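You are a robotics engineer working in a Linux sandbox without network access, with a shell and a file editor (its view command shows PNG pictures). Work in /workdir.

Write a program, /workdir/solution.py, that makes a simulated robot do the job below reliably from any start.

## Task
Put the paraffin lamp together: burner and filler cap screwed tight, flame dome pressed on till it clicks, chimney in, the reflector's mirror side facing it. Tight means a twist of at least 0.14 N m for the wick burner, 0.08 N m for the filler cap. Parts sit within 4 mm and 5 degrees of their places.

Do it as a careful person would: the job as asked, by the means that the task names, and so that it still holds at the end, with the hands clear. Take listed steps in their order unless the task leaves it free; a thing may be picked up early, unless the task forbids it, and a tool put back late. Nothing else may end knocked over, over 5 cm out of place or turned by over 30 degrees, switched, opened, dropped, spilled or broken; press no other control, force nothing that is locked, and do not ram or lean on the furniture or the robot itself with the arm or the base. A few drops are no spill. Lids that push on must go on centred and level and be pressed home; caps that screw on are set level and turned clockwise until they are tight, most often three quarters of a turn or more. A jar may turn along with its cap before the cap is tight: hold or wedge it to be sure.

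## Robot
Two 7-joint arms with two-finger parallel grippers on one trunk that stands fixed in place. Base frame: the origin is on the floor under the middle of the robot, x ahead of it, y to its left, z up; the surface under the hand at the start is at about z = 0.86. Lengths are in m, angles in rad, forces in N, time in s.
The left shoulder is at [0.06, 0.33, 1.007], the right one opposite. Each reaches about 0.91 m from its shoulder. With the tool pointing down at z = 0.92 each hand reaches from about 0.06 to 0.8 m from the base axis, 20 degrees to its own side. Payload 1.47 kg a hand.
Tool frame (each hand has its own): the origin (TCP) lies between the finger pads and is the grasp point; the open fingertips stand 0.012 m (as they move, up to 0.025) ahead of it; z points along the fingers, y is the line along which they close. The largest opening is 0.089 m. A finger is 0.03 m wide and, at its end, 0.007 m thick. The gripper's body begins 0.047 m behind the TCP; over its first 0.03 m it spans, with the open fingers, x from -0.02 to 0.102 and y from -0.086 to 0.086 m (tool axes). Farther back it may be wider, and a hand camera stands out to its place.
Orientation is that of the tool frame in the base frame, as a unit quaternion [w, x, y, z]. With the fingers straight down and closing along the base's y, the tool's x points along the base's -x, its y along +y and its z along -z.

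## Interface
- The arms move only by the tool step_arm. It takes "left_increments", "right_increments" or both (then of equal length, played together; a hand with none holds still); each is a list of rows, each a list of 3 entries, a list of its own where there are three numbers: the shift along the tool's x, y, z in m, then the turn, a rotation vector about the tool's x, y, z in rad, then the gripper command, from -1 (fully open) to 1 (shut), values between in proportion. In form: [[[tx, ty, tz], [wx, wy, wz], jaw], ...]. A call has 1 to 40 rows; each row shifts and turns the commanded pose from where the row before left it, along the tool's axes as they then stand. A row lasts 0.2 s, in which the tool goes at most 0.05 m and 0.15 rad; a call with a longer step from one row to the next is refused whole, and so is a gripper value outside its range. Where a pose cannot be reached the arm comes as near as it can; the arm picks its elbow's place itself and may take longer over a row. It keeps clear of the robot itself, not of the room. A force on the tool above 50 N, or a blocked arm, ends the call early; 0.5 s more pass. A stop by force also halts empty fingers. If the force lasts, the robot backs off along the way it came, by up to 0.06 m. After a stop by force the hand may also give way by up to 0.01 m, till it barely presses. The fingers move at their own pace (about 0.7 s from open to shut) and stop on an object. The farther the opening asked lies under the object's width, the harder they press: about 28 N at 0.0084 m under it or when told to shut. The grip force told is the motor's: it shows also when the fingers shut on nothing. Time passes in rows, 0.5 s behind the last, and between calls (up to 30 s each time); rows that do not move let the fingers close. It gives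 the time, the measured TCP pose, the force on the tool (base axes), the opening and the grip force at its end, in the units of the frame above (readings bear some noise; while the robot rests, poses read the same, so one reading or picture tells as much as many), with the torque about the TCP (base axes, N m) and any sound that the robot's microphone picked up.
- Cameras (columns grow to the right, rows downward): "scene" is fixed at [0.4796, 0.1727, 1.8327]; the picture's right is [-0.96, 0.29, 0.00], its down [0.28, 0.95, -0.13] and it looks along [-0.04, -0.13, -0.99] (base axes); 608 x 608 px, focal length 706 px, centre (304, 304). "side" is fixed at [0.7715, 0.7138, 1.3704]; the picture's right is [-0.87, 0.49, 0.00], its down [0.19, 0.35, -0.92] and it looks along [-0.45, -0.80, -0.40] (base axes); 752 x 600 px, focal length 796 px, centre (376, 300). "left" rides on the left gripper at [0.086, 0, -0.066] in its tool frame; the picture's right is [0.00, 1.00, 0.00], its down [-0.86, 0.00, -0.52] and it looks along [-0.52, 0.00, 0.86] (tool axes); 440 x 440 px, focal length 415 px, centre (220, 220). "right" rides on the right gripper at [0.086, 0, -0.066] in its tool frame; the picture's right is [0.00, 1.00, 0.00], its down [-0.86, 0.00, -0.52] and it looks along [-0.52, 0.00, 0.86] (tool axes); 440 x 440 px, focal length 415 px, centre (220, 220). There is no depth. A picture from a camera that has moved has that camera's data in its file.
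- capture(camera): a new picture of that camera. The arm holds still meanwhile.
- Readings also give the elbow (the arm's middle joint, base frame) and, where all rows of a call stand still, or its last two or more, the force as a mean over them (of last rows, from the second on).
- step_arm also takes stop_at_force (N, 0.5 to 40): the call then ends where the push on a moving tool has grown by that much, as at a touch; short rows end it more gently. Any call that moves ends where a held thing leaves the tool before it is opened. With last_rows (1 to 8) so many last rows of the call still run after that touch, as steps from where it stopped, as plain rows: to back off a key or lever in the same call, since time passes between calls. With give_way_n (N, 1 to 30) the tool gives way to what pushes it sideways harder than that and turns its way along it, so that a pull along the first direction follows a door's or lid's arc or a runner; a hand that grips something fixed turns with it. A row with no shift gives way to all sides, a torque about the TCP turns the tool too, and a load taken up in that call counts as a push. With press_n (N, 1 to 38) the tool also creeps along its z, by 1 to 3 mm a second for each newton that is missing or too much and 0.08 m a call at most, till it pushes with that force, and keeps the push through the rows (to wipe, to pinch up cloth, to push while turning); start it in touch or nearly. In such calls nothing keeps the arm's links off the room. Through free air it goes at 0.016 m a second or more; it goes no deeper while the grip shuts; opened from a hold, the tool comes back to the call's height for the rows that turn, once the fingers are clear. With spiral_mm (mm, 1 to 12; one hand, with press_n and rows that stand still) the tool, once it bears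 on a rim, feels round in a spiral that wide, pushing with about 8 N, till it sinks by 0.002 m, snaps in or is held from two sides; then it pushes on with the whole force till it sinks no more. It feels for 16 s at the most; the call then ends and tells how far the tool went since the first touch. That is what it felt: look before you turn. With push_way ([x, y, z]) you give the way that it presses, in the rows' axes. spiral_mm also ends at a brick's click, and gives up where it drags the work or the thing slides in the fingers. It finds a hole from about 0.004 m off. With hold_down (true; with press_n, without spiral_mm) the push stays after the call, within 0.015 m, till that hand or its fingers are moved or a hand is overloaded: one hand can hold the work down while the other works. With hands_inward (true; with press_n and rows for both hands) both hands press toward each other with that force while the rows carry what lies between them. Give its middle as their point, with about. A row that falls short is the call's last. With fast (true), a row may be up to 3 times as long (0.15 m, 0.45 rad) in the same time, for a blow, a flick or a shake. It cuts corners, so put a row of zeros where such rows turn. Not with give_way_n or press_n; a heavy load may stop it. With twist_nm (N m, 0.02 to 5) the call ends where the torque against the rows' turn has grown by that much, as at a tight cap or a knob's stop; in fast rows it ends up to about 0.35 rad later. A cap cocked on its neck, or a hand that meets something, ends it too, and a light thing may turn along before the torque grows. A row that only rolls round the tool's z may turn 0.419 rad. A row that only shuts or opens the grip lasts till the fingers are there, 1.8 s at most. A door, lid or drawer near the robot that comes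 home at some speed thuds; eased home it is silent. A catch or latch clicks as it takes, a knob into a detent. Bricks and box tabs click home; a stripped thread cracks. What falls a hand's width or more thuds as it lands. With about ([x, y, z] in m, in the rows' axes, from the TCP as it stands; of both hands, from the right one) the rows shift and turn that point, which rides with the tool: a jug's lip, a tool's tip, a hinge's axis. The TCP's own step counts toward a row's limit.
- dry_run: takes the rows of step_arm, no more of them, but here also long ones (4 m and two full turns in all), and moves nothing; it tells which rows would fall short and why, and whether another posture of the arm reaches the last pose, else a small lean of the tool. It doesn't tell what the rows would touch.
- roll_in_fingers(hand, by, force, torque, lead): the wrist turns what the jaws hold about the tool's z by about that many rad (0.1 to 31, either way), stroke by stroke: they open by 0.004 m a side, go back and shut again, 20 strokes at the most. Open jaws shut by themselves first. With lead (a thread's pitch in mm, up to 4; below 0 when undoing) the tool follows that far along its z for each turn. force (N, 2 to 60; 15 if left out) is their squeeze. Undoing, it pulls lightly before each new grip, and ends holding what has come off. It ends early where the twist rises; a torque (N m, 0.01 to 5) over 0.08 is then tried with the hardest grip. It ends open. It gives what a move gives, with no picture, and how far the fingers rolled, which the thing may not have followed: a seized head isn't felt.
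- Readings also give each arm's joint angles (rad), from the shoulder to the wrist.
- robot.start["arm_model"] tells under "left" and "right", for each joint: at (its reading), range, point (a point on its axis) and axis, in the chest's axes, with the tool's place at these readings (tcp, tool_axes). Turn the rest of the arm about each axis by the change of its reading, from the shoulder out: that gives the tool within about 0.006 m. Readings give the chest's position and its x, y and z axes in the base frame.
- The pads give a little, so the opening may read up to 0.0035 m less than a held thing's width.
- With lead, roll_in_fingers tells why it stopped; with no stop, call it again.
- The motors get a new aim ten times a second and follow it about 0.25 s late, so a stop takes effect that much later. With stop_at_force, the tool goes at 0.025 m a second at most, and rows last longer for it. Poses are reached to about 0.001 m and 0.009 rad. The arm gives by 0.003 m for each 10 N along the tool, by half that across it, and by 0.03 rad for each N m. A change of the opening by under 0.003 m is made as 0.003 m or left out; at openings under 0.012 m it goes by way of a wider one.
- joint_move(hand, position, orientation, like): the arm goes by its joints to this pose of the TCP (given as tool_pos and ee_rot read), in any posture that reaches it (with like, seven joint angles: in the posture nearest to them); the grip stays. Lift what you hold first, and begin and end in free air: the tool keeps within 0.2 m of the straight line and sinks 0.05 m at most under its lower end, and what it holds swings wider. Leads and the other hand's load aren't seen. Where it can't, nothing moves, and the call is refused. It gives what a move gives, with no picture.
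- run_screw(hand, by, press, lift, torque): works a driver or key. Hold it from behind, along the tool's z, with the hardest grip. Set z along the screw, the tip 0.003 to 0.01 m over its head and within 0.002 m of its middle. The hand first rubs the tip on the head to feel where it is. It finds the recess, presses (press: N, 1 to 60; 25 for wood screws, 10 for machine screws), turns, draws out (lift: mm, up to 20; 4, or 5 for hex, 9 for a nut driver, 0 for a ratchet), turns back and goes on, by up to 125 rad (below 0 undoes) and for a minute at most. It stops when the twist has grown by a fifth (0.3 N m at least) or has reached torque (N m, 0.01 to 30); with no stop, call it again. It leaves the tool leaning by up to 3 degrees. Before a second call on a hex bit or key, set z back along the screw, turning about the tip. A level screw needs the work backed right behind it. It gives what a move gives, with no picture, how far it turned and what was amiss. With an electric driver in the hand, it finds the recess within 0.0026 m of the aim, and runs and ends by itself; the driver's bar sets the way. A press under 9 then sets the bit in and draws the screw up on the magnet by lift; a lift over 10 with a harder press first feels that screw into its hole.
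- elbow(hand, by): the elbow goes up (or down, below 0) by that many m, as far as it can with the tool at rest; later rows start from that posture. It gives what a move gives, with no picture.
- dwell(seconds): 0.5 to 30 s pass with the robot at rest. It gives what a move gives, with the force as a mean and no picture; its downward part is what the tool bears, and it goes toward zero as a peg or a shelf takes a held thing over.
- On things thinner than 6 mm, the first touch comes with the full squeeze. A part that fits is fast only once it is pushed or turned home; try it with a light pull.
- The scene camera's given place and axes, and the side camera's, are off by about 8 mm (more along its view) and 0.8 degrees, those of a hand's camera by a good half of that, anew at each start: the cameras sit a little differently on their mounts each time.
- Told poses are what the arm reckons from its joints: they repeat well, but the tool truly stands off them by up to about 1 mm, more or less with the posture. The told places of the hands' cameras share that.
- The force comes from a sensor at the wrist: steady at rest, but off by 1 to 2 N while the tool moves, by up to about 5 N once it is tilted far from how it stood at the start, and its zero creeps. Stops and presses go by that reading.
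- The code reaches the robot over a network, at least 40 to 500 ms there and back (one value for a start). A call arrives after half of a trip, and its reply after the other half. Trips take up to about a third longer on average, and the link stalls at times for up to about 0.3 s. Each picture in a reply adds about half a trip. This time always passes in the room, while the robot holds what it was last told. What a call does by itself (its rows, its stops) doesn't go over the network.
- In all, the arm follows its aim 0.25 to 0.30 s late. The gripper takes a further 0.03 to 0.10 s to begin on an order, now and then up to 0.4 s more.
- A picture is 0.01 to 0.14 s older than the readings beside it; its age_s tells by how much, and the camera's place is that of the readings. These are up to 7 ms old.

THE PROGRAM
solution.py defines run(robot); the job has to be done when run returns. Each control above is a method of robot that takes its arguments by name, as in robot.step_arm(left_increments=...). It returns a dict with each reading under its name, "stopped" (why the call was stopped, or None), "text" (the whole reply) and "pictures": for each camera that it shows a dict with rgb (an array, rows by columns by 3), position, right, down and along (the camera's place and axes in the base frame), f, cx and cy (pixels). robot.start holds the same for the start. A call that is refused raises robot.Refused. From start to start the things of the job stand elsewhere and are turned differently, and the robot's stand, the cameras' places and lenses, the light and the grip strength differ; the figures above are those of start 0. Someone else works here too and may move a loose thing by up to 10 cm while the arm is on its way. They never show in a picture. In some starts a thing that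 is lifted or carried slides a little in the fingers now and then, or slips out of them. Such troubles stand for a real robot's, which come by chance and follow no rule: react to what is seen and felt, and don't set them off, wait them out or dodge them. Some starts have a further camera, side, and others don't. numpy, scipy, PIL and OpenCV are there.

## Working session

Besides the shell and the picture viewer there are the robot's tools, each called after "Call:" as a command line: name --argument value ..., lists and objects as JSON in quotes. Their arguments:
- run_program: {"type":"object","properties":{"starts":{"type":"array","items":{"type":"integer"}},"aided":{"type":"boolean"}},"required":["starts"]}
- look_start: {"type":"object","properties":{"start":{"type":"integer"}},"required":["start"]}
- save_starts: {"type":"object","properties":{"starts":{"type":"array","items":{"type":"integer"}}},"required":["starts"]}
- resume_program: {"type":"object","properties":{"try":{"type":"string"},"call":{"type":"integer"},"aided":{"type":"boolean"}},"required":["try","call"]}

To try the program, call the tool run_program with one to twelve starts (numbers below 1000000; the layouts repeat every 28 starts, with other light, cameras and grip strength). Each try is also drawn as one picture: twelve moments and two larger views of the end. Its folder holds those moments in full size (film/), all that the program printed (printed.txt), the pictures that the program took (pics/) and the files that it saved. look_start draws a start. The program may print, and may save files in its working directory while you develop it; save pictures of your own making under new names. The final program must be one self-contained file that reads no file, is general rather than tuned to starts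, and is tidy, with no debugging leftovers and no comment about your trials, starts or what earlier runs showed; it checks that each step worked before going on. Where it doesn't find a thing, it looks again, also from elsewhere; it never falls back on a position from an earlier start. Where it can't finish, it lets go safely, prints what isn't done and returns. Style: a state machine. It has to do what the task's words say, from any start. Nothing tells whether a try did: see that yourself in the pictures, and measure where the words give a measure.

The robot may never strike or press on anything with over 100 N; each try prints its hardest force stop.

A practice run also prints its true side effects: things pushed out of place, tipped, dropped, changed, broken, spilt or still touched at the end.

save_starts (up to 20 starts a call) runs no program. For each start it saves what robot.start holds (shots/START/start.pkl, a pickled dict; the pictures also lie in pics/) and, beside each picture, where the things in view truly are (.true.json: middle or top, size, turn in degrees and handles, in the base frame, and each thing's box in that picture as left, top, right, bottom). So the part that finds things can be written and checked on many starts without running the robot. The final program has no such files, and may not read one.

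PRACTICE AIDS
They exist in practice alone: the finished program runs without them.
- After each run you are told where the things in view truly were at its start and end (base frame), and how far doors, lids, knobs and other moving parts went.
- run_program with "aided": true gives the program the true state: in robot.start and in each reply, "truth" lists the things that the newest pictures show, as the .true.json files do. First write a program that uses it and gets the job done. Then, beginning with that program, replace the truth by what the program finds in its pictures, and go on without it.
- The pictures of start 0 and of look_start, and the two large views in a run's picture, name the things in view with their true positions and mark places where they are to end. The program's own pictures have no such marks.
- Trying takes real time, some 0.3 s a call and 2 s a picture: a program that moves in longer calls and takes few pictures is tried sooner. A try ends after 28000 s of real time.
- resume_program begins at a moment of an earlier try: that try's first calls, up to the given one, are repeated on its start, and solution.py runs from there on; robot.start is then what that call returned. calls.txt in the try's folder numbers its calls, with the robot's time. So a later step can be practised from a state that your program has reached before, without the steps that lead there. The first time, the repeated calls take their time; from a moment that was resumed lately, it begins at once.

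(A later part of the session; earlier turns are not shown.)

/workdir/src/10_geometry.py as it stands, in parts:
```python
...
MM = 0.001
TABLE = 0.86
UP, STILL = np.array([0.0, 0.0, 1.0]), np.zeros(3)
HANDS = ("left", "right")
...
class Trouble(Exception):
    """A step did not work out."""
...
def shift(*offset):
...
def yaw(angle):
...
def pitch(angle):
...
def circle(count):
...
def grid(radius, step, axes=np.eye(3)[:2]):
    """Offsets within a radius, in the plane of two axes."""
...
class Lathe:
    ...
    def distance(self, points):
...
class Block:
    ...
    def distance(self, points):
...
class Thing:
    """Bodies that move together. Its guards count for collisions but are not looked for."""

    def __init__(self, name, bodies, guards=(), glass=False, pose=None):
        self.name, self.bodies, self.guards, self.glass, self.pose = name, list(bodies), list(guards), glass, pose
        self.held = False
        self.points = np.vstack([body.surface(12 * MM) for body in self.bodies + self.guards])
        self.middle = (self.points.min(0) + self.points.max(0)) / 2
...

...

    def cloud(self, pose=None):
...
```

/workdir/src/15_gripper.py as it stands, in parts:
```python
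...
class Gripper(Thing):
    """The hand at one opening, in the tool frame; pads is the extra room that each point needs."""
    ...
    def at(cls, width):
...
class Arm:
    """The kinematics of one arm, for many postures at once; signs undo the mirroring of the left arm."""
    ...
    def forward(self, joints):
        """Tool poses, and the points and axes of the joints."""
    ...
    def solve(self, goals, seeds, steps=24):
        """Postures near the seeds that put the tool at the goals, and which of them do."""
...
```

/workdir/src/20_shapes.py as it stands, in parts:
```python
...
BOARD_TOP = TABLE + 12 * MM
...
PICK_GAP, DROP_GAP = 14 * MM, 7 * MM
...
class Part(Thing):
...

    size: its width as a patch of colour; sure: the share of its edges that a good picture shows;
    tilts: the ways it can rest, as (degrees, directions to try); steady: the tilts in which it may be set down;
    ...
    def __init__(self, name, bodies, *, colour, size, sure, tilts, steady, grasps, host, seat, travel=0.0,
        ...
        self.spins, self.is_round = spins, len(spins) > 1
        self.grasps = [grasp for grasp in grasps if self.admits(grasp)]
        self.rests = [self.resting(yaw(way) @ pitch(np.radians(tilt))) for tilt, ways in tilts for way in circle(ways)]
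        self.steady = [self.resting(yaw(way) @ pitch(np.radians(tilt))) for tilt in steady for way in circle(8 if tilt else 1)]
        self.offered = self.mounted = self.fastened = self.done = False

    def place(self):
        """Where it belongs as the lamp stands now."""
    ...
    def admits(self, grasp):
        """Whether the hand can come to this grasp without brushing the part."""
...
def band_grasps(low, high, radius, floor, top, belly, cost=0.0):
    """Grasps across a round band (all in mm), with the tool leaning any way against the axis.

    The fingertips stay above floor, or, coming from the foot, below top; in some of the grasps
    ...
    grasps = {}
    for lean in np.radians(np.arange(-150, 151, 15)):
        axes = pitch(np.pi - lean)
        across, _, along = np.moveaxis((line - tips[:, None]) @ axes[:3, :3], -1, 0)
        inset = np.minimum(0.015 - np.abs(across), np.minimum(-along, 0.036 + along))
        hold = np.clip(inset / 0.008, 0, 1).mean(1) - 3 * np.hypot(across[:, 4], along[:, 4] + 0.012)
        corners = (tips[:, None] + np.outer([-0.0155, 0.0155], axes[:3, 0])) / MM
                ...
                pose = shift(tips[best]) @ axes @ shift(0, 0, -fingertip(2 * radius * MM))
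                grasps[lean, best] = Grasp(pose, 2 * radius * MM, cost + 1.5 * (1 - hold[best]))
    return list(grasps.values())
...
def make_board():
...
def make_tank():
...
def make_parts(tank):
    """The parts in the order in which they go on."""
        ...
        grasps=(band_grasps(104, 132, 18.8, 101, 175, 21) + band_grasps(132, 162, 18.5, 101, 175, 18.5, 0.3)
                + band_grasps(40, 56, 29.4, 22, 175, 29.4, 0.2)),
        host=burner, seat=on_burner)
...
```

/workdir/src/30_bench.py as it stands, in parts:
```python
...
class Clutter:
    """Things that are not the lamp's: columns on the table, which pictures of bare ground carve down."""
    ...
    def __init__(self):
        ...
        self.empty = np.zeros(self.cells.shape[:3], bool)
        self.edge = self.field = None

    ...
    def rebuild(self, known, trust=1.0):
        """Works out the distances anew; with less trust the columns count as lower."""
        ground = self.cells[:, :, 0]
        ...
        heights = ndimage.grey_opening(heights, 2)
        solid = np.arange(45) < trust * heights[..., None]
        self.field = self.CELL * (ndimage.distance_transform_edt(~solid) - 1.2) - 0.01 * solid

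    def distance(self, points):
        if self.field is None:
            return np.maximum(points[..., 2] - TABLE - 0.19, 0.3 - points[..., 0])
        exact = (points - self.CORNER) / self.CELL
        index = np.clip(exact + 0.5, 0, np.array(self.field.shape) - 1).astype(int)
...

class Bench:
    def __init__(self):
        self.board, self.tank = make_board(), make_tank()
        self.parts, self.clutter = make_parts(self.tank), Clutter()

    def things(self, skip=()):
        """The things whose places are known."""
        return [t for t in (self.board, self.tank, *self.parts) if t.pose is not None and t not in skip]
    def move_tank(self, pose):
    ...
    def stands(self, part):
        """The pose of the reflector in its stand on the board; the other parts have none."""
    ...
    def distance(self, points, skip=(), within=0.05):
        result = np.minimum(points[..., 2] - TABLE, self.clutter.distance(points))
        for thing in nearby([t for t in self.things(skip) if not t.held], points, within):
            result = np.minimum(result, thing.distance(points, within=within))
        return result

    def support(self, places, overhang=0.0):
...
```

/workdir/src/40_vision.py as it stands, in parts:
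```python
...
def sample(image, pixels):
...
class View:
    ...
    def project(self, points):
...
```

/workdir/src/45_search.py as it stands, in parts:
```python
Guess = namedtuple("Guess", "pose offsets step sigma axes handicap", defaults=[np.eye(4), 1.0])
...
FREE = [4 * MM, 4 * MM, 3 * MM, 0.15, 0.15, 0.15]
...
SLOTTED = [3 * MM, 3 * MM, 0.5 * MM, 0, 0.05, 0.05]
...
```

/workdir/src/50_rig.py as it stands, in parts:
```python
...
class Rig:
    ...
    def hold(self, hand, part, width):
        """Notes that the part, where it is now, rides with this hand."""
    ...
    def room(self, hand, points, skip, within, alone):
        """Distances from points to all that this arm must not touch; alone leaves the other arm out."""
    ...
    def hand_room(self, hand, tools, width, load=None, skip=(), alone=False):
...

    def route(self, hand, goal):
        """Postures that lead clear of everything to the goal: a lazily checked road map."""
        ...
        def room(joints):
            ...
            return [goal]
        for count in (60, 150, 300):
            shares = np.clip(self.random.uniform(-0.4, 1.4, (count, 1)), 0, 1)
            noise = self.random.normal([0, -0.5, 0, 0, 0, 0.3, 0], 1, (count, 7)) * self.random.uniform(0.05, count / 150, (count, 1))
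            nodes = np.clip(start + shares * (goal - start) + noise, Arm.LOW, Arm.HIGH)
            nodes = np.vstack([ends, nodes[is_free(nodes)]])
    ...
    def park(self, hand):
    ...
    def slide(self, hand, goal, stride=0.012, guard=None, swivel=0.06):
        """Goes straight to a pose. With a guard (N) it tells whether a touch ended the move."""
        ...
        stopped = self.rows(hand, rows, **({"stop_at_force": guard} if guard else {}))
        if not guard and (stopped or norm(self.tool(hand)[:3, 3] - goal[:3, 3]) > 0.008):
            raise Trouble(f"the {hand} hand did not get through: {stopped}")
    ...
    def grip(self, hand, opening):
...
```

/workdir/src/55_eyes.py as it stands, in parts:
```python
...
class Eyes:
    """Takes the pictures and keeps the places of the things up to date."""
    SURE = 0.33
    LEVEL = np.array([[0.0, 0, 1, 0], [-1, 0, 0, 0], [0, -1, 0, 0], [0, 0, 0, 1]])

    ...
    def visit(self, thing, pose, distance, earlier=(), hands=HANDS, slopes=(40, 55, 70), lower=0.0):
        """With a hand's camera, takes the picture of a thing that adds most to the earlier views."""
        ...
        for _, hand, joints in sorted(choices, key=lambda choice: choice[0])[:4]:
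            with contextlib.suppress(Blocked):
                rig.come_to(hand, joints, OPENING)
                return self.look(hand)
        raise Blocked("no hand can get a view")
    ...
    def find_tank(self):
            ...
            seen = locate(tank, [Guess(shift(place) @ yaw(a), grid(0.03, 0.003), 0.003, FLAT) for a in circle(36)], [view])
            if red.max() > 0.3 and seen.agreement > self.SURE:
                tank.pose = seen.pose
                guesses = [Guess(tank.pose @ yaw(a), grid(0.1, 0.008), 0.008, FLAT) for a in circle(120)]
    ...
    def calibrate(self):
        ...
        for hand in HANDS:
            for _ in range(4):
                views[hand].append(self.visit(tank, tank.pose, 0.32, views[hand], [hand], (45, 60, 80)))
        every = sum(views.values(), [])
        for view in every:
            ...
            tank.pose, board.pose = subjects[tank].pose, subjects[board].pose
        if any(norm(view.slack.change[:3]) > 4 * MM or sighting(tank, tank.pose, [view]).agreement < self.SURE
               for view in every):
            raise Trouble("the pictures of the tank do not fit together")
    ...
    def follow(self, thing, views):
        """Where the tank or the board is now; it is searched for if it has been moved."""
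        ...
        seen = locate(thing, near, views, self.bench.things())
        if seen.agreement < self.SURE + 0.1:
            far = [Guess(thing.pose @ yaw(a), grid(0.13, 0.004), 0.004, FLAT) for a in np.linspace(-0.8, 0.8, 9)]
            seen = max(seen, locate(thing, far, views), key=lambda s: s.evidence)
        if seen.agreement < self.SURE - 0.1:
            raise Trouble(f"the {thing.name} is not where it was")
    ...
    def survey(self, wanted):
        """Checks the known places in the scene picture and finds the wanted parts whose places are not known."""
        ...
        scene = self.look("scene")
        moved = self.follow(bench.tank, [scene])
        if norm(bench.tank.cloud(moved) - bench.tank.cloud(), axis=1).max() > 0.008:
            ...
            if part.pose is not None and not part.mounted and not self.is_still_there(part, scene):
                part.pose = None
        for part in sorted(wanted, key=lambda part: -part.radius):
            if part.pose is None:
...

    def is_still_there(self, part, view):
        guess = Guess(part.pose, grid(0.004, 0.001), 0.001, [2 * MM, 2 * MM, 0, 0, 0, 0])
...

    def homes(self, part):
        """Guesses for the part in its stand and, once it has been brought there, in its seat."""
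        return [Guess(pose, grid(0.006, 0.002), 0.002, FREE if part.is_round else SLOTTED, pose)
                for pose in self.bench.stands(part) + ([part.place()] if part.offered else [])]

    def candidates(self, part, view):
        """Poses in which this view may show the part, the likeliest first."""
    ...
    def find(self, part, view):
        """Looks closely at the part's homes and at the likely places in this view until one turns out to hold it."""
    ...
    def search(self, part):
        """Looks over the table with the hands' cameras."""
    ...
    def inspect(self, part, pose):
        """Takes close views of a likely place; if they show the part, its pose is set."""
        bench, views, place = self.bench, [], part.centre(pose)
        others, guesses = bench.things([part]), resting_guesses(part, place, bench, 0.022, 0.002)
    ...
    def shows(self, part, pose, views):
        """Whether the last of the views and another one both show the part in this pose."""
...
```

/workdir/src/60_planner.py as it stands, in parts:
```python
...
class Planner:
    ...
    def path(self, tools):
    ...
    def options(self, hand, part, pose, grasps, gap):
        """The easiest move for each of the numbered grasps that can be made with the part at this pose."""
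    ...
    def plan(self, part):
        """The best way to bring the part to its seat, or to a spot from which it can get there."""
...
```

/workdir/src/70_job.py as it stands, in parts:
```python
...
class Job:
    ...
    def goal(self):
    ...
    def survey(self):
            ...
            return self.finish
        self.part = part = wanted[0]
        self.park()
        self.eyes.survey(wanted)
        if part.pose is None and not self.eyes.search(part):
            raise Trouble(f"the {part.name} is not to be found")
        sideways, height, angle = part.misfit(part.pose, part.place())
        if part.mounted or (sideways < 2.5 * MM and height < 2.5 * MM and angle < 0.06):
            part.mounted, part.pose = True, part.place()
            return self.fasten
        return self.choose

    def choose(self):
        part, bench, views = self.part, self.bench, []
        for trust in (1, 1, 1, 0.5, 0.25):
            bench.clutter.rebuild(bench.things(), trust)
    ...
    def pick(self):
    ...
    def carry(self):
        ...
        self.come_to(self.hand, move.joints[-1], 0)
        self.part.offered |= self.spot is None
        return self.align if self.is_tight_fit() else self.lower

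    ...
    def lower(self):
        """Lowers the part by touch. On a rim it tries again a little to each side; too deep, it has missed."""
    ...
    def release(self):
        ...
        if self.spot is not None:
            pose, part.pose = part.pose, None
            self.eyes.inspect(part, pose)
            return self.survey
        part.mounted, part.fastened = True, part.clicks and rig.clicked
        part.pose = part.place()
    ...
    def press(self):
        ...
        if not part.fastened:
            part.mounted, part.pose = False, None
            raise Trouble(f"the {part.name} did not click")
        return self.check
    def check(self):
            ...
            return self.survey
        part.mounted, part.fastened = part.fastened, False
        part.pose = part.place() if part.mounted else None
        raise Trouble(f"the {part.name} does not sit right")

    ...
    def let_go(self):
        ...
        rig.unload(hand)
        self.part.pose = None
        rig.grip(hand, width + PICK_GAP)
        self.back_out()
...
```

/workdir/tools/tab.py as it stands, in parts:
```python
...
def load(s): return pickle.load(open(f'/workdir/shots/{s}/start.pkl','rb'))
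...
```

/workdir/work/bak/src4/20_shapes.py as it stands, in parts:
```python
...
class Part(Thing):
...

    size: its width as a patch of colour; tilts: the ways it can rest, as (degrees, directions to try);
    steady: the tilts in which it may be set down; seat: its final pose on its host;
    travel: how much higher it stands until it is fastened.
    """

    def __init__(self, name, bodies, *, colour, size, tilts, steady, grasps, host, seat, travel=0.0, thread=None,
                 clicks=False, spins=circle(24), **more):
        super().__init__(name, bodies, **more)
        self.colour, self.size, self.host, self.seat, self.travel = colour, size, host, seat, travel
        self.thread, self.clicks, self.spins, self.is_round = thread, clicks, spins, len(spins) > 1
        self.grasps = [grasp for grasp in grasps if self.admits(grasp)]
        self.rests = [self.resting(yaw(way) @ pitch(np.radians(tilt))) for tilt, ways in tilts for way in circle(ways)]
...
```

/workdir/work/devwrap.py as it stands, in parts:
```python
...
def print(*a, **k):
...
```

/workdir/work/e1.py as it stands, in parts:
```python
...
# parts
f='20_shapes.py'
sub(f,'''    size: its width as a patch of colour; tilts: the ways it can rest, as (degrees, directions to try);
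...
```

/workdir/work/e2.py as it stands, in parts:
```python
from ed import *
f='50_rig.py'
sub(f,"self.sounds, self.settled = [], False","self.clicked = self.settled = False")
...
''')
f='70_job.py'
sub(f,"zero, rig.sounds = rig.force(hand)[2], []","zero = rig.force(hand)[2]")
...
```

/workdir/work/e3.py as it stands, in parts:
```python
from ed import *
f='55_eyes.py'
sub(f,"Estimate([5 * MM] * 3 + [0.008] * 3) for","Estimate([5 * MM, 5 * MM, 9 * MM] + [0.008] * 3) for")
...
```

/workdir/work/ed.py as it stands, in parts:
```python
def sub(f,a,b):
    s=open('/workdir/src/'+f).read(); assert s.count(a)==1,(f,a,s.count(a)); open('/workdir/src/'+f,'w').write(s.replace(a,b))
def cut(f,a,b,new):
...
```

```bash
cd /workdir/work && cat > e4.py <<'EOF'
from ed import *
import re
f='10_geometry.py'
sub(f,'''    """Bodies that move together. Its guards count for collisions but are not looked for."""
''','''    """Bodies that move together. Its guards count for collisions but are not looked for.

    Sure is the share of its edges that a good picture shows.
    """
''')
sub(f,"        self.held = False\n","        self.held, self.sure = False, 0.38 if glass else 0.47\n")
f='20_shapes.py'
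s=open('/workdir/src/'+f).read(); s=re.sub(r' sure=0\.\d+,','',s); open('/workdir/src/'+f,'w').write(s)
cut(f,"    size: its width as a patch","        self.grasps = [grasp",'''    size: its width as a patch of colour; tilts: the ways it can rest, as (degrees, directions to try);
    steady: the tilts in which it may be set down; seat: its final pose on its host;
    travel: how much higher it stands until it is fastened; sent: the pose to which it was last carried.
    """

    def __init__(self, name, bodies, *, colour, size, tilts, steady, grasps, host, seat, travel=0.0, thread=None,
                 clicks=False, spins=circle(24), **more):
        super().__init__(name, bodies, **more)
        self.colour, self.size, self.host, self.seat, self.travel = colour, size, host, seat, travel
        self.thread, self.clicks, self.spins, self.is_round = thread, clicks, spins, len(spins) > 1
''')
sub(f,"self.offered = self.mounted = self.fastened = self.done = False","self.lost = self.mounted = self.fastened = self.done = False\n        self.sent = None")
sub(f,"np.radians(np.arange(-150, 151, 15)):\n        axes","np.radians(np.r_[-150:151:15, -7, 7]):\n        axes")
f='30_bench.py'
sub(f,"self.edge = self.field = None","self.edge, self.field = None, np.ones((1, 1, 1))")
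sub(f,'''"""Works out the distances anew; with less trust the columns count as lower."""''','''"""Works out the distances anew. With full trust the columns may overhang; with less they count as lower."""''')
sub(f,'''        solid = np.arange(45) < trust * heights[..., None]
''','''        solid = np.arange(45) < trust * heights[..., None]
        if trust == 1:
            solid = ndimage.binary_dilation(solid, iterations=6, mask=np.pad(~self.empty, ((0, 0), (0, 0), (0, 20))))
''')
sub(f,'''        if self.field is None:
            return np.maximum(points[..., 2] - TABLE - 0.19, 0.3 - points[..., 0])
''','')
sub(f,'''class Bench:
    def __init__(self):
        self.board, self.tank = make_board(), make_tank()
        self.parts, self.clutter = make_parts(self.tank), Clutter()
''','''class Bench:
    """The things on the table. While it is wary, a part whose place is not known may stand anywhere."""

    def __init__(self):
        self.board, self.tank = make_board(), make_tank()
        self.parts, self.clutter, self.wary = make_parts(self.tank), Clutter(), True
''')
sub(f,'''        result = np.minimum(points[..., 2] - TABLE, self.clutter.distance(points))
''','''        result = np.minimum(points[..., 2] - TABLE, self.clutter.distance(points))
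        if self.wary:
            top = BOARD_TOP + 2 * max((part.radius for part in self.parts if part.pose is None), default=0)
            result = np.minimum(result, np.maximum(points[..., 2] - top, 0.3 - points[..., 0]))
''')
f='55_eyes.py'
sub(f,"    SURE = 0.33\n","")
sub(f,"seen.agreement > self.SURE:\n                tank.pose","seen.agreement > 0.7 * tank.sure:\n                tank.pose")
sub(f,"[view]).agreement < self.SURE\n","[view]).agreement < 0.7 * tank.sure\n")
sub(f,"if seen.agreement < self.SURE + 0.1:","if seen.agreement < 0.9 * thing.sure:")
sub(f,"if seen.agreement < self.SURE - 0.1:","if seen.agreement < 0.5 * thing.sure:")
cut(f,"        moved = self.follow(bench.tank, [scene])","    def is_still_there",'''        tank, board = (self.follow(thing, [scene]) for thing in (bench.tank, bench.board))
        if norm(bench.tank.cloud(tank) - bench.tank.cloud(), axis=1).max() > 0.008:
            bench.move_tank(tank)
        if norm(bench.board.cloud(board) - bench.board.cloud(), axis=1).max() > 0.008:
            bench.board.pose = board
        for part in wanted:
            if part.lost or (part.pose is not None and not part.mounted and not self.is_still_there(part, scene)):
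                part.pose, part.lost, part.mounted = None, False, False
        for part in sorted(wanted, key=lambda part: (part.is_round, -part.radius)):
            if part.pose is None:
                self.find(part, scene)

''')
cut(f,"    def homes(self","    def candidates",'''    def homes(self, part):
        """Guesses for the part in its stand, and where it was last carried."""
        return [Guess(pose, grid(0.006, 0.002), 0.002, FREE if part.is_round else SLOTTED, pose)
                for pose in [part.sent, *self.bench.stands(part)] if pose is not None]

''')
f='70_job.py'
sub(f,'''        self.part = part = wanted[0]
        self.park()
        self.eyes.survey(wanted)
        if part.pose is None and not self.eyes.search(part):
            raise Trouble(f"the {part.name} is not to be found")
''','''        self.part = part = wanted[0]
        self.park()
        self.bench.wary = True
        self.eyes.survey(wanted)
        for other in wanted:
            if other.pose is None and (other is part or not self.setbacks[other]) and not self.eyes.search(other):
                self.part = other
                raise Trouble(f"the {other.name} is not to be found")
        self.bench.wary = False
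        self.bench.clutter.rebuild(self.bench.things())
''')
sub(f,"for trust in (1, 1, 1, 0.5, 0.25):","for trust in (1, 1, 1, 0.9, 0.5, 0.25):")
sub(f,'''            with contextlib.suppress(Blocked):
                views.append(self.eyes.visit(part, part.pose, 0.3, views, slopes=(25, 40, 55)))
''','''            if trust == 1:
                with contextlib.suppress(Blocked):
                    views.append(self.eyes.visit(part, part.pose, 0.3, views, slopes=(25, 40, 55)))
''')
sub(f,'''            part.pose = None
            raise Trouble(f"the {part.name} has been moved")''','''            part.lost = True
            raise Trouble(f"the {part.name} has been moved")''')
sub(f,'''            part.pose = None
            raise Trouble(f"the fingers missed''','''            part.lost = True
            raise Trouble(f"the fingers missed''')
sub(f,"        self.part.offered |= self.spot is None\n","        self.part.sent = self.goal()\n")
sub(f,'''            pose, part.pose = part.pose, None
            self.eyes.inspect(part, pose)
            return self.survey
''','''            part.lost = True
            return self.survey
''')
sub(f,'''            part.mounted, part.pose = False, None
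            raise Trouble(f"the {part.name} did not click")''','''            part.lost = True
            raise Trouble(f"the {part.name} did not click")''')
sub(f,'''        part.mounted, part.fastened = part.fastened, False
        part.pose = part.place() if part.mounted else None
''','''        part.lost, part.fastened = not part.fastened, False
''')
sub(f,'''        self.part.pose = None
        rig.grip(hand, width + PICK_GAP)''','''        self.part.lost = True
        rig.grip(hand, width + PICK_GAP)''')
f='50_rig.py'
sub(f,'''        if not guard and (stopped or''','''        if "left the tool" in str(stopped) and not self.load[hand]:
            return self.slide(hand, goal, stride, guard, swivel)
        if not guard and (stopped or''')
sub(f,'''        for count in (60, 150, 300):
''','''        exits = self.exits(hand, ends)
        for count in (60, 150, 300):
''')
sub(f,"nodes = np.clip(start + shares * (goal - start) + noise, Arm.LOW, Arm.HIGH)","nodes = np.vstack([exits, np.clip(start + shares * (goal - start) + noise, Arm.LOW, Arm.HIGH)])")
sub(f,'''    def route(self, hand, goal):''','''    def exits(self, hand, postures):
        """Postures with the tool drawn back and lifted from where it is in the given ones."""
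        arm, ways = self.arms[hand], list(itertools.product((0, 0.06), (0.04, 0.1, 0.2)))
        goals = np.vstack([shift(up * UP) @ arm.forward(postures)[0] @ shift(-back * UP) for back, up in ways])
        return arm.solve(goals, np.tile(postures, (len(ways), 1)))[0]

    def route(self, hand, goal):''')
EOF
python e4.py; cat > t15.py <<'EOF'
from rp import *
ims=[]
for a in sys.argv[1:]:
    r,n=a.split(':'); j=job(r); restore(j,pickle.load(open(rundir(r)+'/state%04d.pkl'%int(n),'rb'))); c=j.bench.clutter
    c.rebuild(j.bench.things(),1); f1=c.field.copy(); c.rebuild(j.bench.things(),0.99); f0=c.field.copy()
    v=view(j,r,5); g=c.CORNER+0.0025*np.moveaxis(np.mgrid[:400,:640,:1],0,-1)[:,:,0]
    ims.append(sample(v.rgb,v.project(g)))
    for f in (f0,f1):
        h=((f<-0.015)*np.arange(1,46)).max(2); im=cv2.applyColorMap((h*10).clip(0,255).astype(np.uint8),cv2.COLORMAP_JET)[...,::-1]
        ims.append(cv2.resize(im,(640,400),interpolation=cv2.INTER_NEAREST))
from PIL import Image
Image.fromarray(np.vstack([np.hstack(ims[i:i+3]) for i in range(0,len(ims),3)])).resize((1500,len(ims)//3*312)).save('m.png')
EOF
python t15.py 016_31:130 016_18:117 016_27:77
```

```text
(no output)
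```

View /workdir/work/m.png

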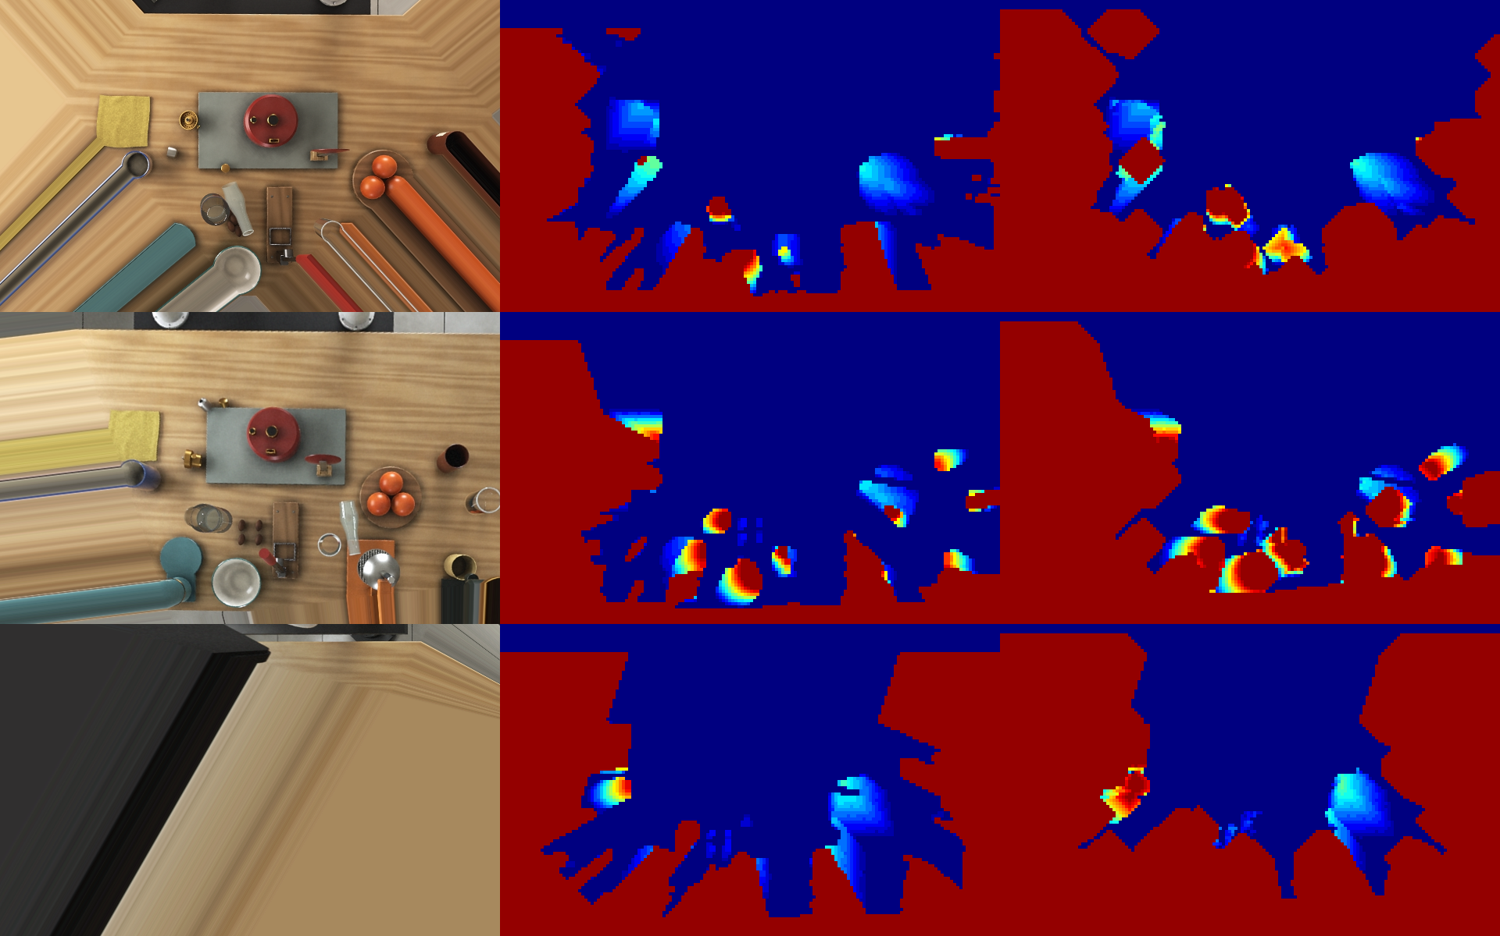

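```bash
cd /workdir/work && cat > e5.py <<'EOF'
from ed import *
f='55_eyes.py'
sub(f,'''        """Takes close views of a likely place; if they show the part, its pose is set."""
''','''        """Takes views of a likely place, the closer the nearer it is to the board; if they show the part, its pose is set."""
''')
sub(f,'''        for _ in range(4):
            views.append(self.visit(part, pose, 0.17 + 1.2 * part.radius, views))
''','''        distance = max(0.17 + 1.2 * part.radius, min(0.05 + 1.5 * bench.board.distance(place[None])[0], 0.35))
        for _ in range(4):
            views.append(self.visit(part, pose, distance, views))
''')
EOF
python e5.py; cat > t16.py <<'EOF'
from t14 import *
def trial(j,p):
    b=j.bench; b.wary=False
    for k in range(3):
        t0=time.time()
        for trust in (1,.9,.5,.25):
            b.clutter.rebuild(b.things(),trust); P=j.planner.plan(p)
            if P: break
        if not P: print('   ',p.name,'NO PLAN',round(time.time()-t0,1)); why(j,p,p.pose,top=6); break
        T=P.pick.path[2]
        print('   ',p.name,'trust',trust,P.hand,'cost %.1f (%.1f %.1f)'%(P.cost,P.pick.cost,P.grasp.cost),'z',T[:3,2].round(2),'at',T[:3,3].round(3),'w',round(P.grasp.width,3),'' if P.spot is None else P.spot[:3,3].round(2),round(time.time()-t0,1),'s')
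        if P.spot is None: break
        p.pose=P.spot
if __name__=='__main__':
  PO=pickle.load(open('poses.pkl','rb'))
  for a in sys.argv[1:]:
    r,n,k=a.split(':'); j=job(r); restore(j,pickle.load(open(rundir(r)+'/state%04d.pkl'%int(n),'rb'))); b=j.bench; s=int(r.split('_')[1]); k=int(k)
    for t in b.parts:
        if t.pose is None or t is not b.parts[k]: t.pose=PO[s][t.name]
    b.parts[-1].pose=b.stands(b.parts[-1])[0]
    for t in b.parts[:k]: t.mounted=t.fastened=True
    b.move_tank(b.tank.pose); print(a); trial(j,b.parts[k])
EOF
python t16.py 016_31:130:3 016_18:117:3 016_27:154:1 016_18:117:0
```

```text
016_31:130:3
    chimney NO PLAN 0.4
130
left 84 lean 105 w 59 z [ 0.34 -0.38 -0.86] y [ 0.38 -0.78  0.5 ] room [32.  8. -2. -2. 10.] [1, 1, 1, 1, 1] [75. 78. 54. 70. 78.]
left 90 lean -105 w 59 z [ 0.34 -0.38 -0.86] y [-0.38  0.78 -0.5 ] room [32.  8. -2. -2. 10.] [1, 1, 1, 1, 1] [75. 78. 54. 70. 78.]
left 2 lean 90 w 38 z [ 0.   -0.28 -0.96] y [ 0.39 -0.88  0.26] room [37. 24.  2. 12. 16.] [0, 0, 0, 0, 0] [-1000 -1000 -1000 -1000 -1000]
right 2 lean 90 w 38 z [ 0.   -0.28 -0.96] y [ 0.39 -0.88  0.26] room [37. 24.  2. 12. 16.] [0, 0, 0, 0, 0] [-1000 -1000 -1000 -1000 -1000]
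left 3 lean 90 w 38 z [ 0.   -0.28 -0.96] y [ 0.39 -0.88  0.26] room [37. 24.  2. 21. 24.] [0, 0, 0, 0, 0] [-1000 -1000 -1000 -1000 -1000]
right 3 lean 90 w 38 z [ 0.   -0.28 -0.96] y [ 0.39 -0.88  0.26] room [37. 24.  2. 21. 24.] [0, 0, 0, 0, 0] [-1000 -1000 -1000 -1000 -1000]
016_18:117:3
    chimney trust 0.9 left cost 4.9 (0.8 0.2) z [ 0.27  0.05 -0.96] at [0.795 0.309 0.898] w 0.059 [0.42 0.28 0.9 ] 5.3 s
    chimney trust 1 right cost 1.4 (0.6 0.2) z [ 0.25  0.11 -0.96] at [0.382 0.315 0.899] w 0.059  4.7 s
016_27:154:1
    filler cap NO PLAN 1.3
150
left 68 lean 7 w 27 z [-0.14  0.   -0.99] y [ 0.16  0.99 -0.02] room [15.  8. -3.  4.  6.] [0, 0, 1, 1, 0] [-1000. -1000.    37.    57. -1000.]
left 66 lean 7 w 27 z [-0.14  0.   -0.99] y [ 0.16  0.99 -0.02] room [13.  7. -4.  2.  4.] [0, 0, 1, 1, 0] [-1000. -1000.    36.    53. -1000.]
left 22 lean 60 w 27 z [-0.8   0.34 -0.49] y [ 0.41  0.91 -0.02] room [29. 23.  7. 15. 13.] [0, 0, 0, 0, 0] [-1000 -1000 -1000 -1000 -1000]
left 22 lean 60 w 27 z [-0.87  0.13 -0.48] y [ 0.16  0.99 -0.02] room [41. 26.  7. 17. 17.] [0, 0, 0, 0, 0] [-1000 -1000 -1000 -1000 -1000]
right 22 lean 60 w 27 z [-0.8   0.34 -0.49] y [ 0.41  0.91 -0.02] room [29. 23.  7. 15. 13.] [0, 0, 0, 0, 0] [-1000 -1000 -1000 -1000 -1000]
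right 22 lean 60 w 27 z [-0.87  0.13 -0.48] y [ 0.16  0.99 -0.02] room [41. 26.  7. 17. 17.] [0, 0, 0, 0, 0] [-1000 -1000 -1000 -1000 -1000]
016_18:117:0
    wick burner trust 0.9 right cost 1.4 (0.3 0.5) z [ 0. -0. -1.] at [ 0.621 -0.199  0.904] w 0.058  3.8 s
```

```bash
cd /workdir/work && python rp.py 016_31 "[43,48,52]" 3 560; grep -c . ../runs/016_start31/log.txt; python - <<'EOF'
import pickle
d=pickle.load(open('/workdir/runs/016_start31/views/0052.pkl','rb'))
for k,t in d['truth'].items(): print(k,{a:b for a,b in t.items() if a in('centre','size','tilt','turn_deg')})
EOF
```

```text
183
lamp chimney {'centre': [0.818, -0.021, 0.886], 'size': [0.059, 0.059, 0.165], 'tilt': 96}
lamp reflector {'centre': [0.645, 0.23, 0.95], 'size': [0.104, 0.014, 0.157], 'tilt': 2}
filler cap {'centre': [0.691, -0.062, 0.881], 'size': [0.027, 0.027, 0.018], 'tilt': 0}
wick burner {'centre': [0.545, -0.17, 0.892], 'size': [0.058, 0.063, 0.053], 'tilt': 18}
flame dome {'centre': [0.642, -0.227, 0.877], 'size': [0.033, 0.033, 0.03], 'tilt': 90}
lamp tank {'centre': [0.547, 0.075, 0.913], 'size': [0.16, 0.16, 0.082], 'tilt': 0}
lamp board {'centre': [0.572, 0.075, 0.88], 'size': [0.44, 0.24, 0.04], 'tilt': 0}
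nut cracker lever {'centre': [0.924, 0.11, 1.066]}
soda bottle {'centre': [0.81, -0.1, 0.96], 'size': [0.08, 0.076, 0.2], 'tilt': 0}
pecan {'centre': [0.89, -0.02, 0.87], 'size': [0.038, 0.021, 0.021], 'tilt': 0}
nut cracker {'centre': [0.87, 0.11, 0.897], 'size': [0.08, 0.24, 0.075], 'tilt': 0}
orange half {'centre': [0.752, 0.402, 0.891], 'size': [0.074, 0.074, 0.037], 'tilt': 0}
tumbler {'centre': [0.88, 0.25, 0.903], 'size': [0.068, 0.065, 0.085], 'tilt': 0}
mug {'centre': [0.686, -0.347, 0.906], 'size': [0.118, 0.078, 0.092], 'tilt': 0}
wiping cloth {'centre': [0.543, -0.383, 0.863]}
soda maker head {'centre': [0.975, -0.22, 1.186]}
filter tap {'centre': [0.82, -0.44, 1.047]}
porridge bowl {'centre': [1.0, -0.03, 0.89], 'size': [0.15, 0.15, 0.059], 'tilt': 0}
```

View /workdir/work/m.png

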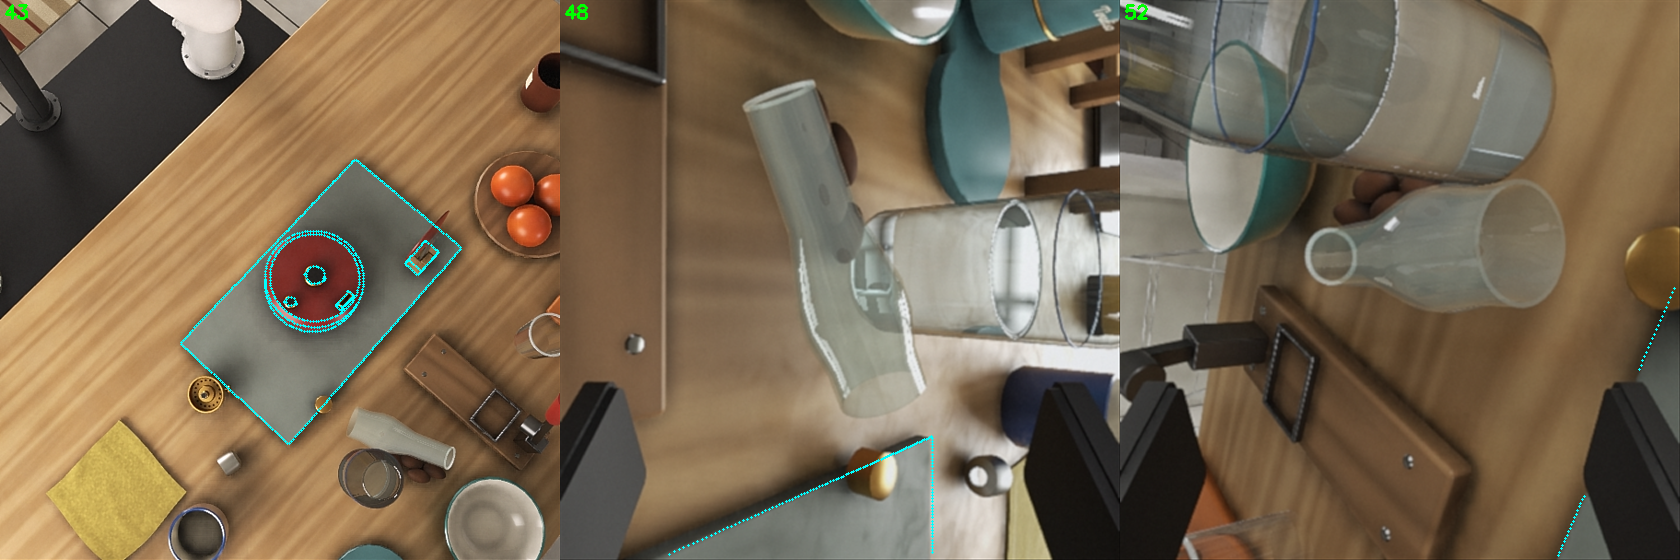

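```bash
cd /workdir/work && cat > e6.py <<'EOF'
from ed import *
f='20_shapes.py'
sub(f,'''    for lean in np.radians(np.r_[-150:151:15, -7, 7]):
        axes = pitch(np.pi - lean)
''','''    for degrees, aside in [(degrees, 0) for degrees in range(-150, 151, 15)] + [(0, -8), (0, 8)]:
        lean = np.radians(degrees)
        axes = pitch(np.pi - lean)
''')
sub(f,"3 * np.hypot(across[:, 4], along[:, 4] + 0.012)","3 * np.hypot(across[:, 4] - aside * MM, along[:, 4] + 0.012)")
sub(f,"cost + 1.5 * (1 - hold[best]))","cost + 1.5 * (1 - hold[best]) + 0.1 * abs(aside))")
sub(f,'''with the tool leaning any way against the axis.
''','''with the tool leaning any way against the axis, or a little beside it.
''')
sub(f,"+ band_grasps(40, 56, 29.4, 22, 175, 29.4, 0.2)),","+ band_grasps(40, 56, 29.4, 22, 175, 29.4, 0.2) + band_grasps(0, 18.5, 24.9, 0, 175, 24.9, 2.0)),")
EOF
python e6.py; python t16.py 016_31:130:3 016_18:117:3 016_27:154:1 016_13:119:1 2>&1 | cut -c1-160; ls ../runs/016_start13/*.pkl
```

```text
016_31:130:3
    chimney NO PLAN 0.5
146
left 78 lean 105 w 59 z [ 0.34 -0.38 -0.86] y [ 0.38 -0.78  0.5 ] room [32.  8. -2. -2. 10.] [1, 1, 1, 1, 1] [75. 78. 54. 70. 78.]
left 84 lean -105 w 59 z [ 0.34 -0.38 -0.86] y [-0.38  0.78 -0.5 ] room [32.  8. -2. -2. 10.] [1, 1, 1, 1, 1] [75. 78. 54. 70. 78.]
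left 87 lean 135 w 50 z [ 0.58  0.24 -0.78] y [ 0.38 -0.93 -0.  ] room [24.  2. -2. -2.  2.] [1, 1, 1, 1, 1] [90. 75. 72. 86. 83.]
left 87 lean 135 w 50 z [ 0.72 -0.09 -0.69] y [ 0.38 -0.78  0.5 ] room [18. 16. -2. -2. 10.] [1, 1, 1, 1, 1] [48. 24. 12. 32. 45.]
left 87 lean 135 w 50 z [ 0.65  0.07 -0.76] y [ 0.39 -0.88  0.26] room [32. 10. -2. -2.  5.] [1, 1, 1, 1, 1] [76. 67. 45. 64. 74.]
right 87 lean 135 w 50 z [ 0.58  0.24 -0.78] y [ 0.38 -0.93 -0.  ] room [24.  2. -2. -2.  2.] [1, 1, 1, 1, 1] [117. 108.  97. 108. 110.]
016_18:117:3
    chimney trust 0.9 left cost 4.9 (0.8 0.2) z [ 0.27  0.05 -0.96] at [0.795 0.309 0.898] w 0.059 [0.42 0.28 0.9 ] 5.2 s
    chimney trust 1 right cost 1.4 (0.6 0.2) z [ 0.25  0.11 -0.96] at [0.382 0.315 0.899] w 0.059  4.2 s
016_27:154:1
    filler cap NO PLAN 1.2
144
left 67 lean -0 w 27 z [-0.02 -0.02 -1.  ] y [ 0.11 -0.99  0.01] room [12. -3. -4. -3.  1.] [1, 1, 1, 1, 1] [91. 60. 30. 52. 75.]
left 22 lean 60 w 27 z [-0.8   0.34 -0.49] y [ 0.41  0.91 -0.02] room [29. 23.  7. 15. 13.] [0, 0, 0, 0, 0] [-1000 -1000 -1000 -1000 -1000]
left 22 lean 60 w 27 z [-0.87  0.13 -0.48] y [ 0.16  0.99 -0.02] room [41. 26.  7. 17. 17.] [0, 0, 0, 0, 0] [-1000 -1000 -1000 -1000 -1000]
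right 22 lean 60 w 27 z [-0.8   0.34 -0.49] y [ 0.41  0.91 -0.02] room [29. 23.  7. 15. 13.] [0, 0, 0, 0, 0] [-1000 -1000 -1000 -1000 -1000]
right 22 lean 60 w 27 z [-0.87  0.13 -0.48] y [ 0.16  0.99 -0.02] room [41. 26.  7. 17. 17.] [0, 0, 0, 0, 0] [-1000 -1000 -1000 -1000 -1000]
left 24 lean 45 w 27 z [-0.66  0.28 -0.7 ] y [ 0.41  0.91 -0.02] room [45. 28.  5. 15. 10.] [0, 0, 0, 0, 0] [-1000 -1000 -1000 -1000 -1000]
Traceback (most recent call last):
  File "/workdir/work/t16.py", line 17, in <module>
    r,n,k=a.split(':'); j=job(r); restore(j,pickle.load(open(rundir(r)+'/state%04d.pkl'%int(n),'rb'))); b=j.bench; s=int(r.split('_')[1]); k=int(k)
                                                        ~~~~^^^^^^^^^^^^^^^^^^^^^^^^^^^^^^^^^^^^^^^^
FileNotFoundError: [Errno 2] No such file or directory: '/workdir/runs/016_start13/state0119.pkl'
../runs/016_start13/calls.pkl
../runs/016_start13/state0082.pkl
../runs/016_start13/state0154.pkl
../runs/016_start13/state0263.pkl
../runs/016_start13/state0294.pkl
../runs/016_start13/state0353.pkl
../runs/016_start13/state0393.pkl
../runs/016_start13/state0430.pkl
```

```bash
cd /workdir/work && cat > t17.py <<'EOF'
from t16 import *
PO=pickle.load(open('poses.pkl','rb'))
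def prep(a):
    r,n,k=a.split(':'); j=job(r); restore(j,pickle.load(open(rundir(r)+'/state%04d.pkl'%int(n),'rb'))); b=j.bench; s=int(r.split('_')[1]); k=int(k)
    for t in b.parts:
        if t.pose is None or t is not b.parts[k]: t.pose=PO[s][t.name]
    b.parts[-1].pose=b.stands(b.parts[-1])[0]
    for t in b.parts[:k]: t.mounted=t.fastened=True
    b.move_tank(b.tank.pose); b.wary=False; b.clutter.rebuild(b.things(),0.9); return j,b,b.parts[k]
def limit(j,p,T,w):
    g=Gripper.at(w); P=carry(T,g.points); out=[]
    for name,d in [('table',P[:,2]-TABLE),('clutter',j.bench.clutter.distance(P))]+[(t.name,t.distance(P)) for t in j.bench.things([p])]:
        d=d-g.pads; i=d.argmin()
        if d[i]<0.008: out.append('%s %.1f @%s'%(name,d[i]*1000,(g.points[i]*1000).round(0)))
    return out
if __name__=='__main__':
    j,b,p=prep('016_27:154:1'); print(p.pose[:3,3],b.stands(b.parts[-1])[0][:3,3])
    for n,g in enumerate(p.grasps):
        if g.pose[2,2]<-0.999:
            tools=p.pose@np.array([yaw(s) for s in p.spins])@g.pose; room=j.rig.hand_room('left',tools,g.width+PICK_GAP,skip=[p],alone=True); i=room.argmax()
            print(n,(g.pose[:3,3]*1000).round(0),round(g.cost,2),tools[i][:3,0].round(2),tools[i][:3,3].round(3),limit(j,p,tools[i],g.width+PICK_GAP))
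    j,b,p=prep('016_31:130:3')
    for n,g in enumerate(p.grasps):
        if abs(g.width-0.0498)<1e-3:
            tools=p.pose@np.array([yaw(s) for s in p.spins])@g.pose; room=j.rig.hand_room('left',tools,g.width+PICK_GAP,skip=[p],alone=True); i=room.argmax()
            print(n,(g.pose[:3,3]*1000).round(0),round(g.cost,2),tools[i][:3,2].round(2),tools[i][:3,3].round(3),limit(j,p,tools[i],g.width+PICK_GAP))
    c=b.clutter; h=((c.field<-0.015)*np.arange(1,46)).max(2); print(np.round(c.CORNER[1]+0.01*np.arange(62,82),2)); 
    for i in range(56,72): print('%.2f'%(c.CORNER[0]+0.01*i),' '.join('%2d'%x for x in h[i,62:82]))
EOF
python t17.py
```

```text
[0.6844 0.1115 0.872 ] [0.6531 0.1287 0.872 ]
32 [-0.  0. 28.] 0.63 [ 0.99 -0.16 -0.02] [0.685 0.112 0.9  ] ['board 3.6 @[  5. -20.  24.]', 'reflector -4.6 @[-33.   0. -90.]']
33 [-0.  0. 32.] 0.95 [ 0.99 -0.16 -0.02] [0.685 0.112 0.904] ['board 5.0 @[-16. -20.  24.]', 'reflector -4.5 @[-33.   0. -90.]']
66 [-7.  0. 28.] 1.43 [ 0.99  0.11 -0.02] [0.692 0.113 0.9  ] ['board 3.6 @[ -5. -28.  24.]', 'reflector -4.0 @[ -56.   16. -100.]']
67 [-7.  0. 32.] 1.75 [ 0.99  0.11 -0.02] [0.692 0.113 0.904] ['board 5.8 @[-16. -28.  24.]', 'reflector -4.0 @[ -56.   16. -100.]']
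68 [ 7.  0. 28.] 1.43 [-0.59  0.81  0.  ] [0.689 0.106 0.9  ] ['board -0.5 @[ 15. -21.   4.]', 'reflector -5.3 @[ 33. -21. -90.]']
69 [ 7.  0. 32.] 1.75 [-0.59  0.81  0.  ] [0.689 0.106 0.904] ['board -0.4 @[ 15. -21.  14.]', 'reflector -4.6 @[ 76.   0. -64.]']
87 [5. 0. 4.] 2.02 [ 0.58  0.24 -0.78] [ 0.746 -0.05   0.901] ['clutter -2.0 @[ 5. 39. 20.]']
88 [-5.  0.  4.] 2.02 [ 0.72 -0.09 -0.69] [ 0.745 -0.048  0.9  ] ['table -1.4 @[16. 39. 20.]', 'clutter -2.0 @[ 15. -39.  20.]', 'board 0.1 @[112.  14. -64.]']
[-0.18 -0.17 -0.16 -0.15 -0.14 -0.13 -0.12 -0.11 -0.1  -0.09 -0.08 -0.07 -0.06 -0.05 -0.04 -0.03 -0.02 -0.01  0.    0.01]
0.71  0  0  0  0  0  0  0  0  0  0  0  0  0  0  0  0  0  0  0  0
0.72  0  0  0  0  0  0  0  0  0  0  0  0  0  0  0  0  0  0  0  0
0.73  0  0  0  0  0  0  0  0  0  0  0  0  0  0  0  0  0  0  0  0
0.74  0  0  0  0  0  0  0  0  0  0  0  0  0  0  0  0  0  0  0  0
0.75  0  0  0  0  0  0  0  0  0  0  0  0  0  0  0  0  0  0  0  0
0.76  0  0  0  0  0  0  0  0  0  0  0  0  0  0  0  0  0  0  0  0
0.77  0  0  0  0  0  0  0  0  0  0  0  0  0  0  0  0  0  0  0  0
0.78  0  0  0  0  0  0 23 23 23 23  0  0  0  0  0  0  0  0  0  0
0.79  0  0  0  0  0 23 23 23 23 23  0  0  0  0  0  0  0  0  0  0
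0.80  0  0  0  0  0 23 23 23 23 23 23  0  0  0  0  0  0  0  0  0
0.81  0  0  0  0 19 23 23 23 23 23 23  0  0  0  0  0  0  0  0  0
0.82  0  0  0  0 19 23 23 23 23 23 23 23  0  0  0  0  0  0  0  0
0.83  0  0  0  0  0 20 23 23 23 22 23 23  0  0  0  0  0  0  0  0
0.84  0  0  0  0  0 14 18 18 18 18 15 15  5  0  0  0  0  0  0  0
0.85  0  0  0  0  0  8 12 14 14 14 12  5  5  1  0  0  0  0  0  0
0.86  0  0  0  0  0  0  2  2  2  2  1  0  1  1  0  0  0  0  0  0
```

```bash
cd /workdir/work && (cat ../runs/015*/printed.txt ../runs/016*/log.txt | grep " plan " | awk '{if ($3=="None") n++; else {print n+0; n=0}}' | sort -n | uniq -c); cat > t18.py <<'EOF'
from t17 import *
j,b,p=prep('016_31:130:3'); base=[g for g in p.grasps if abs(g.width-0.0498)>1e-3]
for band in ((0,18.5),(0,12),(0,8)):
  for gap in (14,8):
    PICK_GAP=gap*MM; j,b,p=prep('016_31:130:3')
    p.grasps=base+[g for g in band_grasps(*band,24.9,0,175,24.9,2.0) if p.admits(g)]
    G=dict(enumerate(p.grasps))
    print(band,gap,[(h,round(np.degrees(np.arctan2(-G[n].pose[0,2],-G[n].pose[2,2]))),(G[n].pose[:3,3]*1000).round(0).tolist(),round(m.cost,1)) for h in HANDS for n,m in j.planner.options(h,p,p.pose,G,gap*MM).items()])
print([(round(np.degrees(np.arctan2(-g.pose[0,2],-g.pose[2,2]))),p.admits(g)) for g in band_grasps(0,12,24.9,0,175,24.9,2.0) if g.pose[0,2]<0])
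EOF
python t18.py
```

```text
     94 0
      1 5
      1 10
      1 30
      1 35
(0, 18.5) 14 []
(0, 18.5) 8 []
(0, 12) 14 []
(0, 12) 8 [('left', 150, [5.0, 0.0, -2.0], np.float64(1.7)), ('right', 150, [5.0, 0.0, -2.0], np.float64(2.0))]
(0, 8) 14 [('left', 135, [8.0, 0.0, -4.0], np.float64(2.0)), ('left', -135, [-8.0, 0.0, -4.0], np.float64(1.9)), ('right', 135, [8.0, 0.0, -4.0], np.float64(1.6)), ('right', -135, [-8.0, 0.0, -4.0], np.float64(1.9))]
(0, 8) 8 [('left', 150, [5.0, 0.0, -6.0], np.float64(1.6)), ('left', 135, [8.0, 0.0, -4.0], np.float64(1.6)), ('left', -135, [-8.0, 0.0, -4.0], np.float64(1.6)), ('right', 150, [5.0, 0.0, -6.0], np.float64(2.0)), ('right', 135, [8.0, 0.0, -4.0], np.float64(1.6)), ('right', -135, [-8.0, 0.0, -4.0], np.float64(1.8))]
[(150, True), (135, False), (120, False), (105, True), (90, False), (90, False), (75, False), (75, False), (60, False), (60, False), (45, False), (45, False), (30, False), (30, False), (30, False), (30, False), (15, False), (15, False), (15, False), (15, False)]
```

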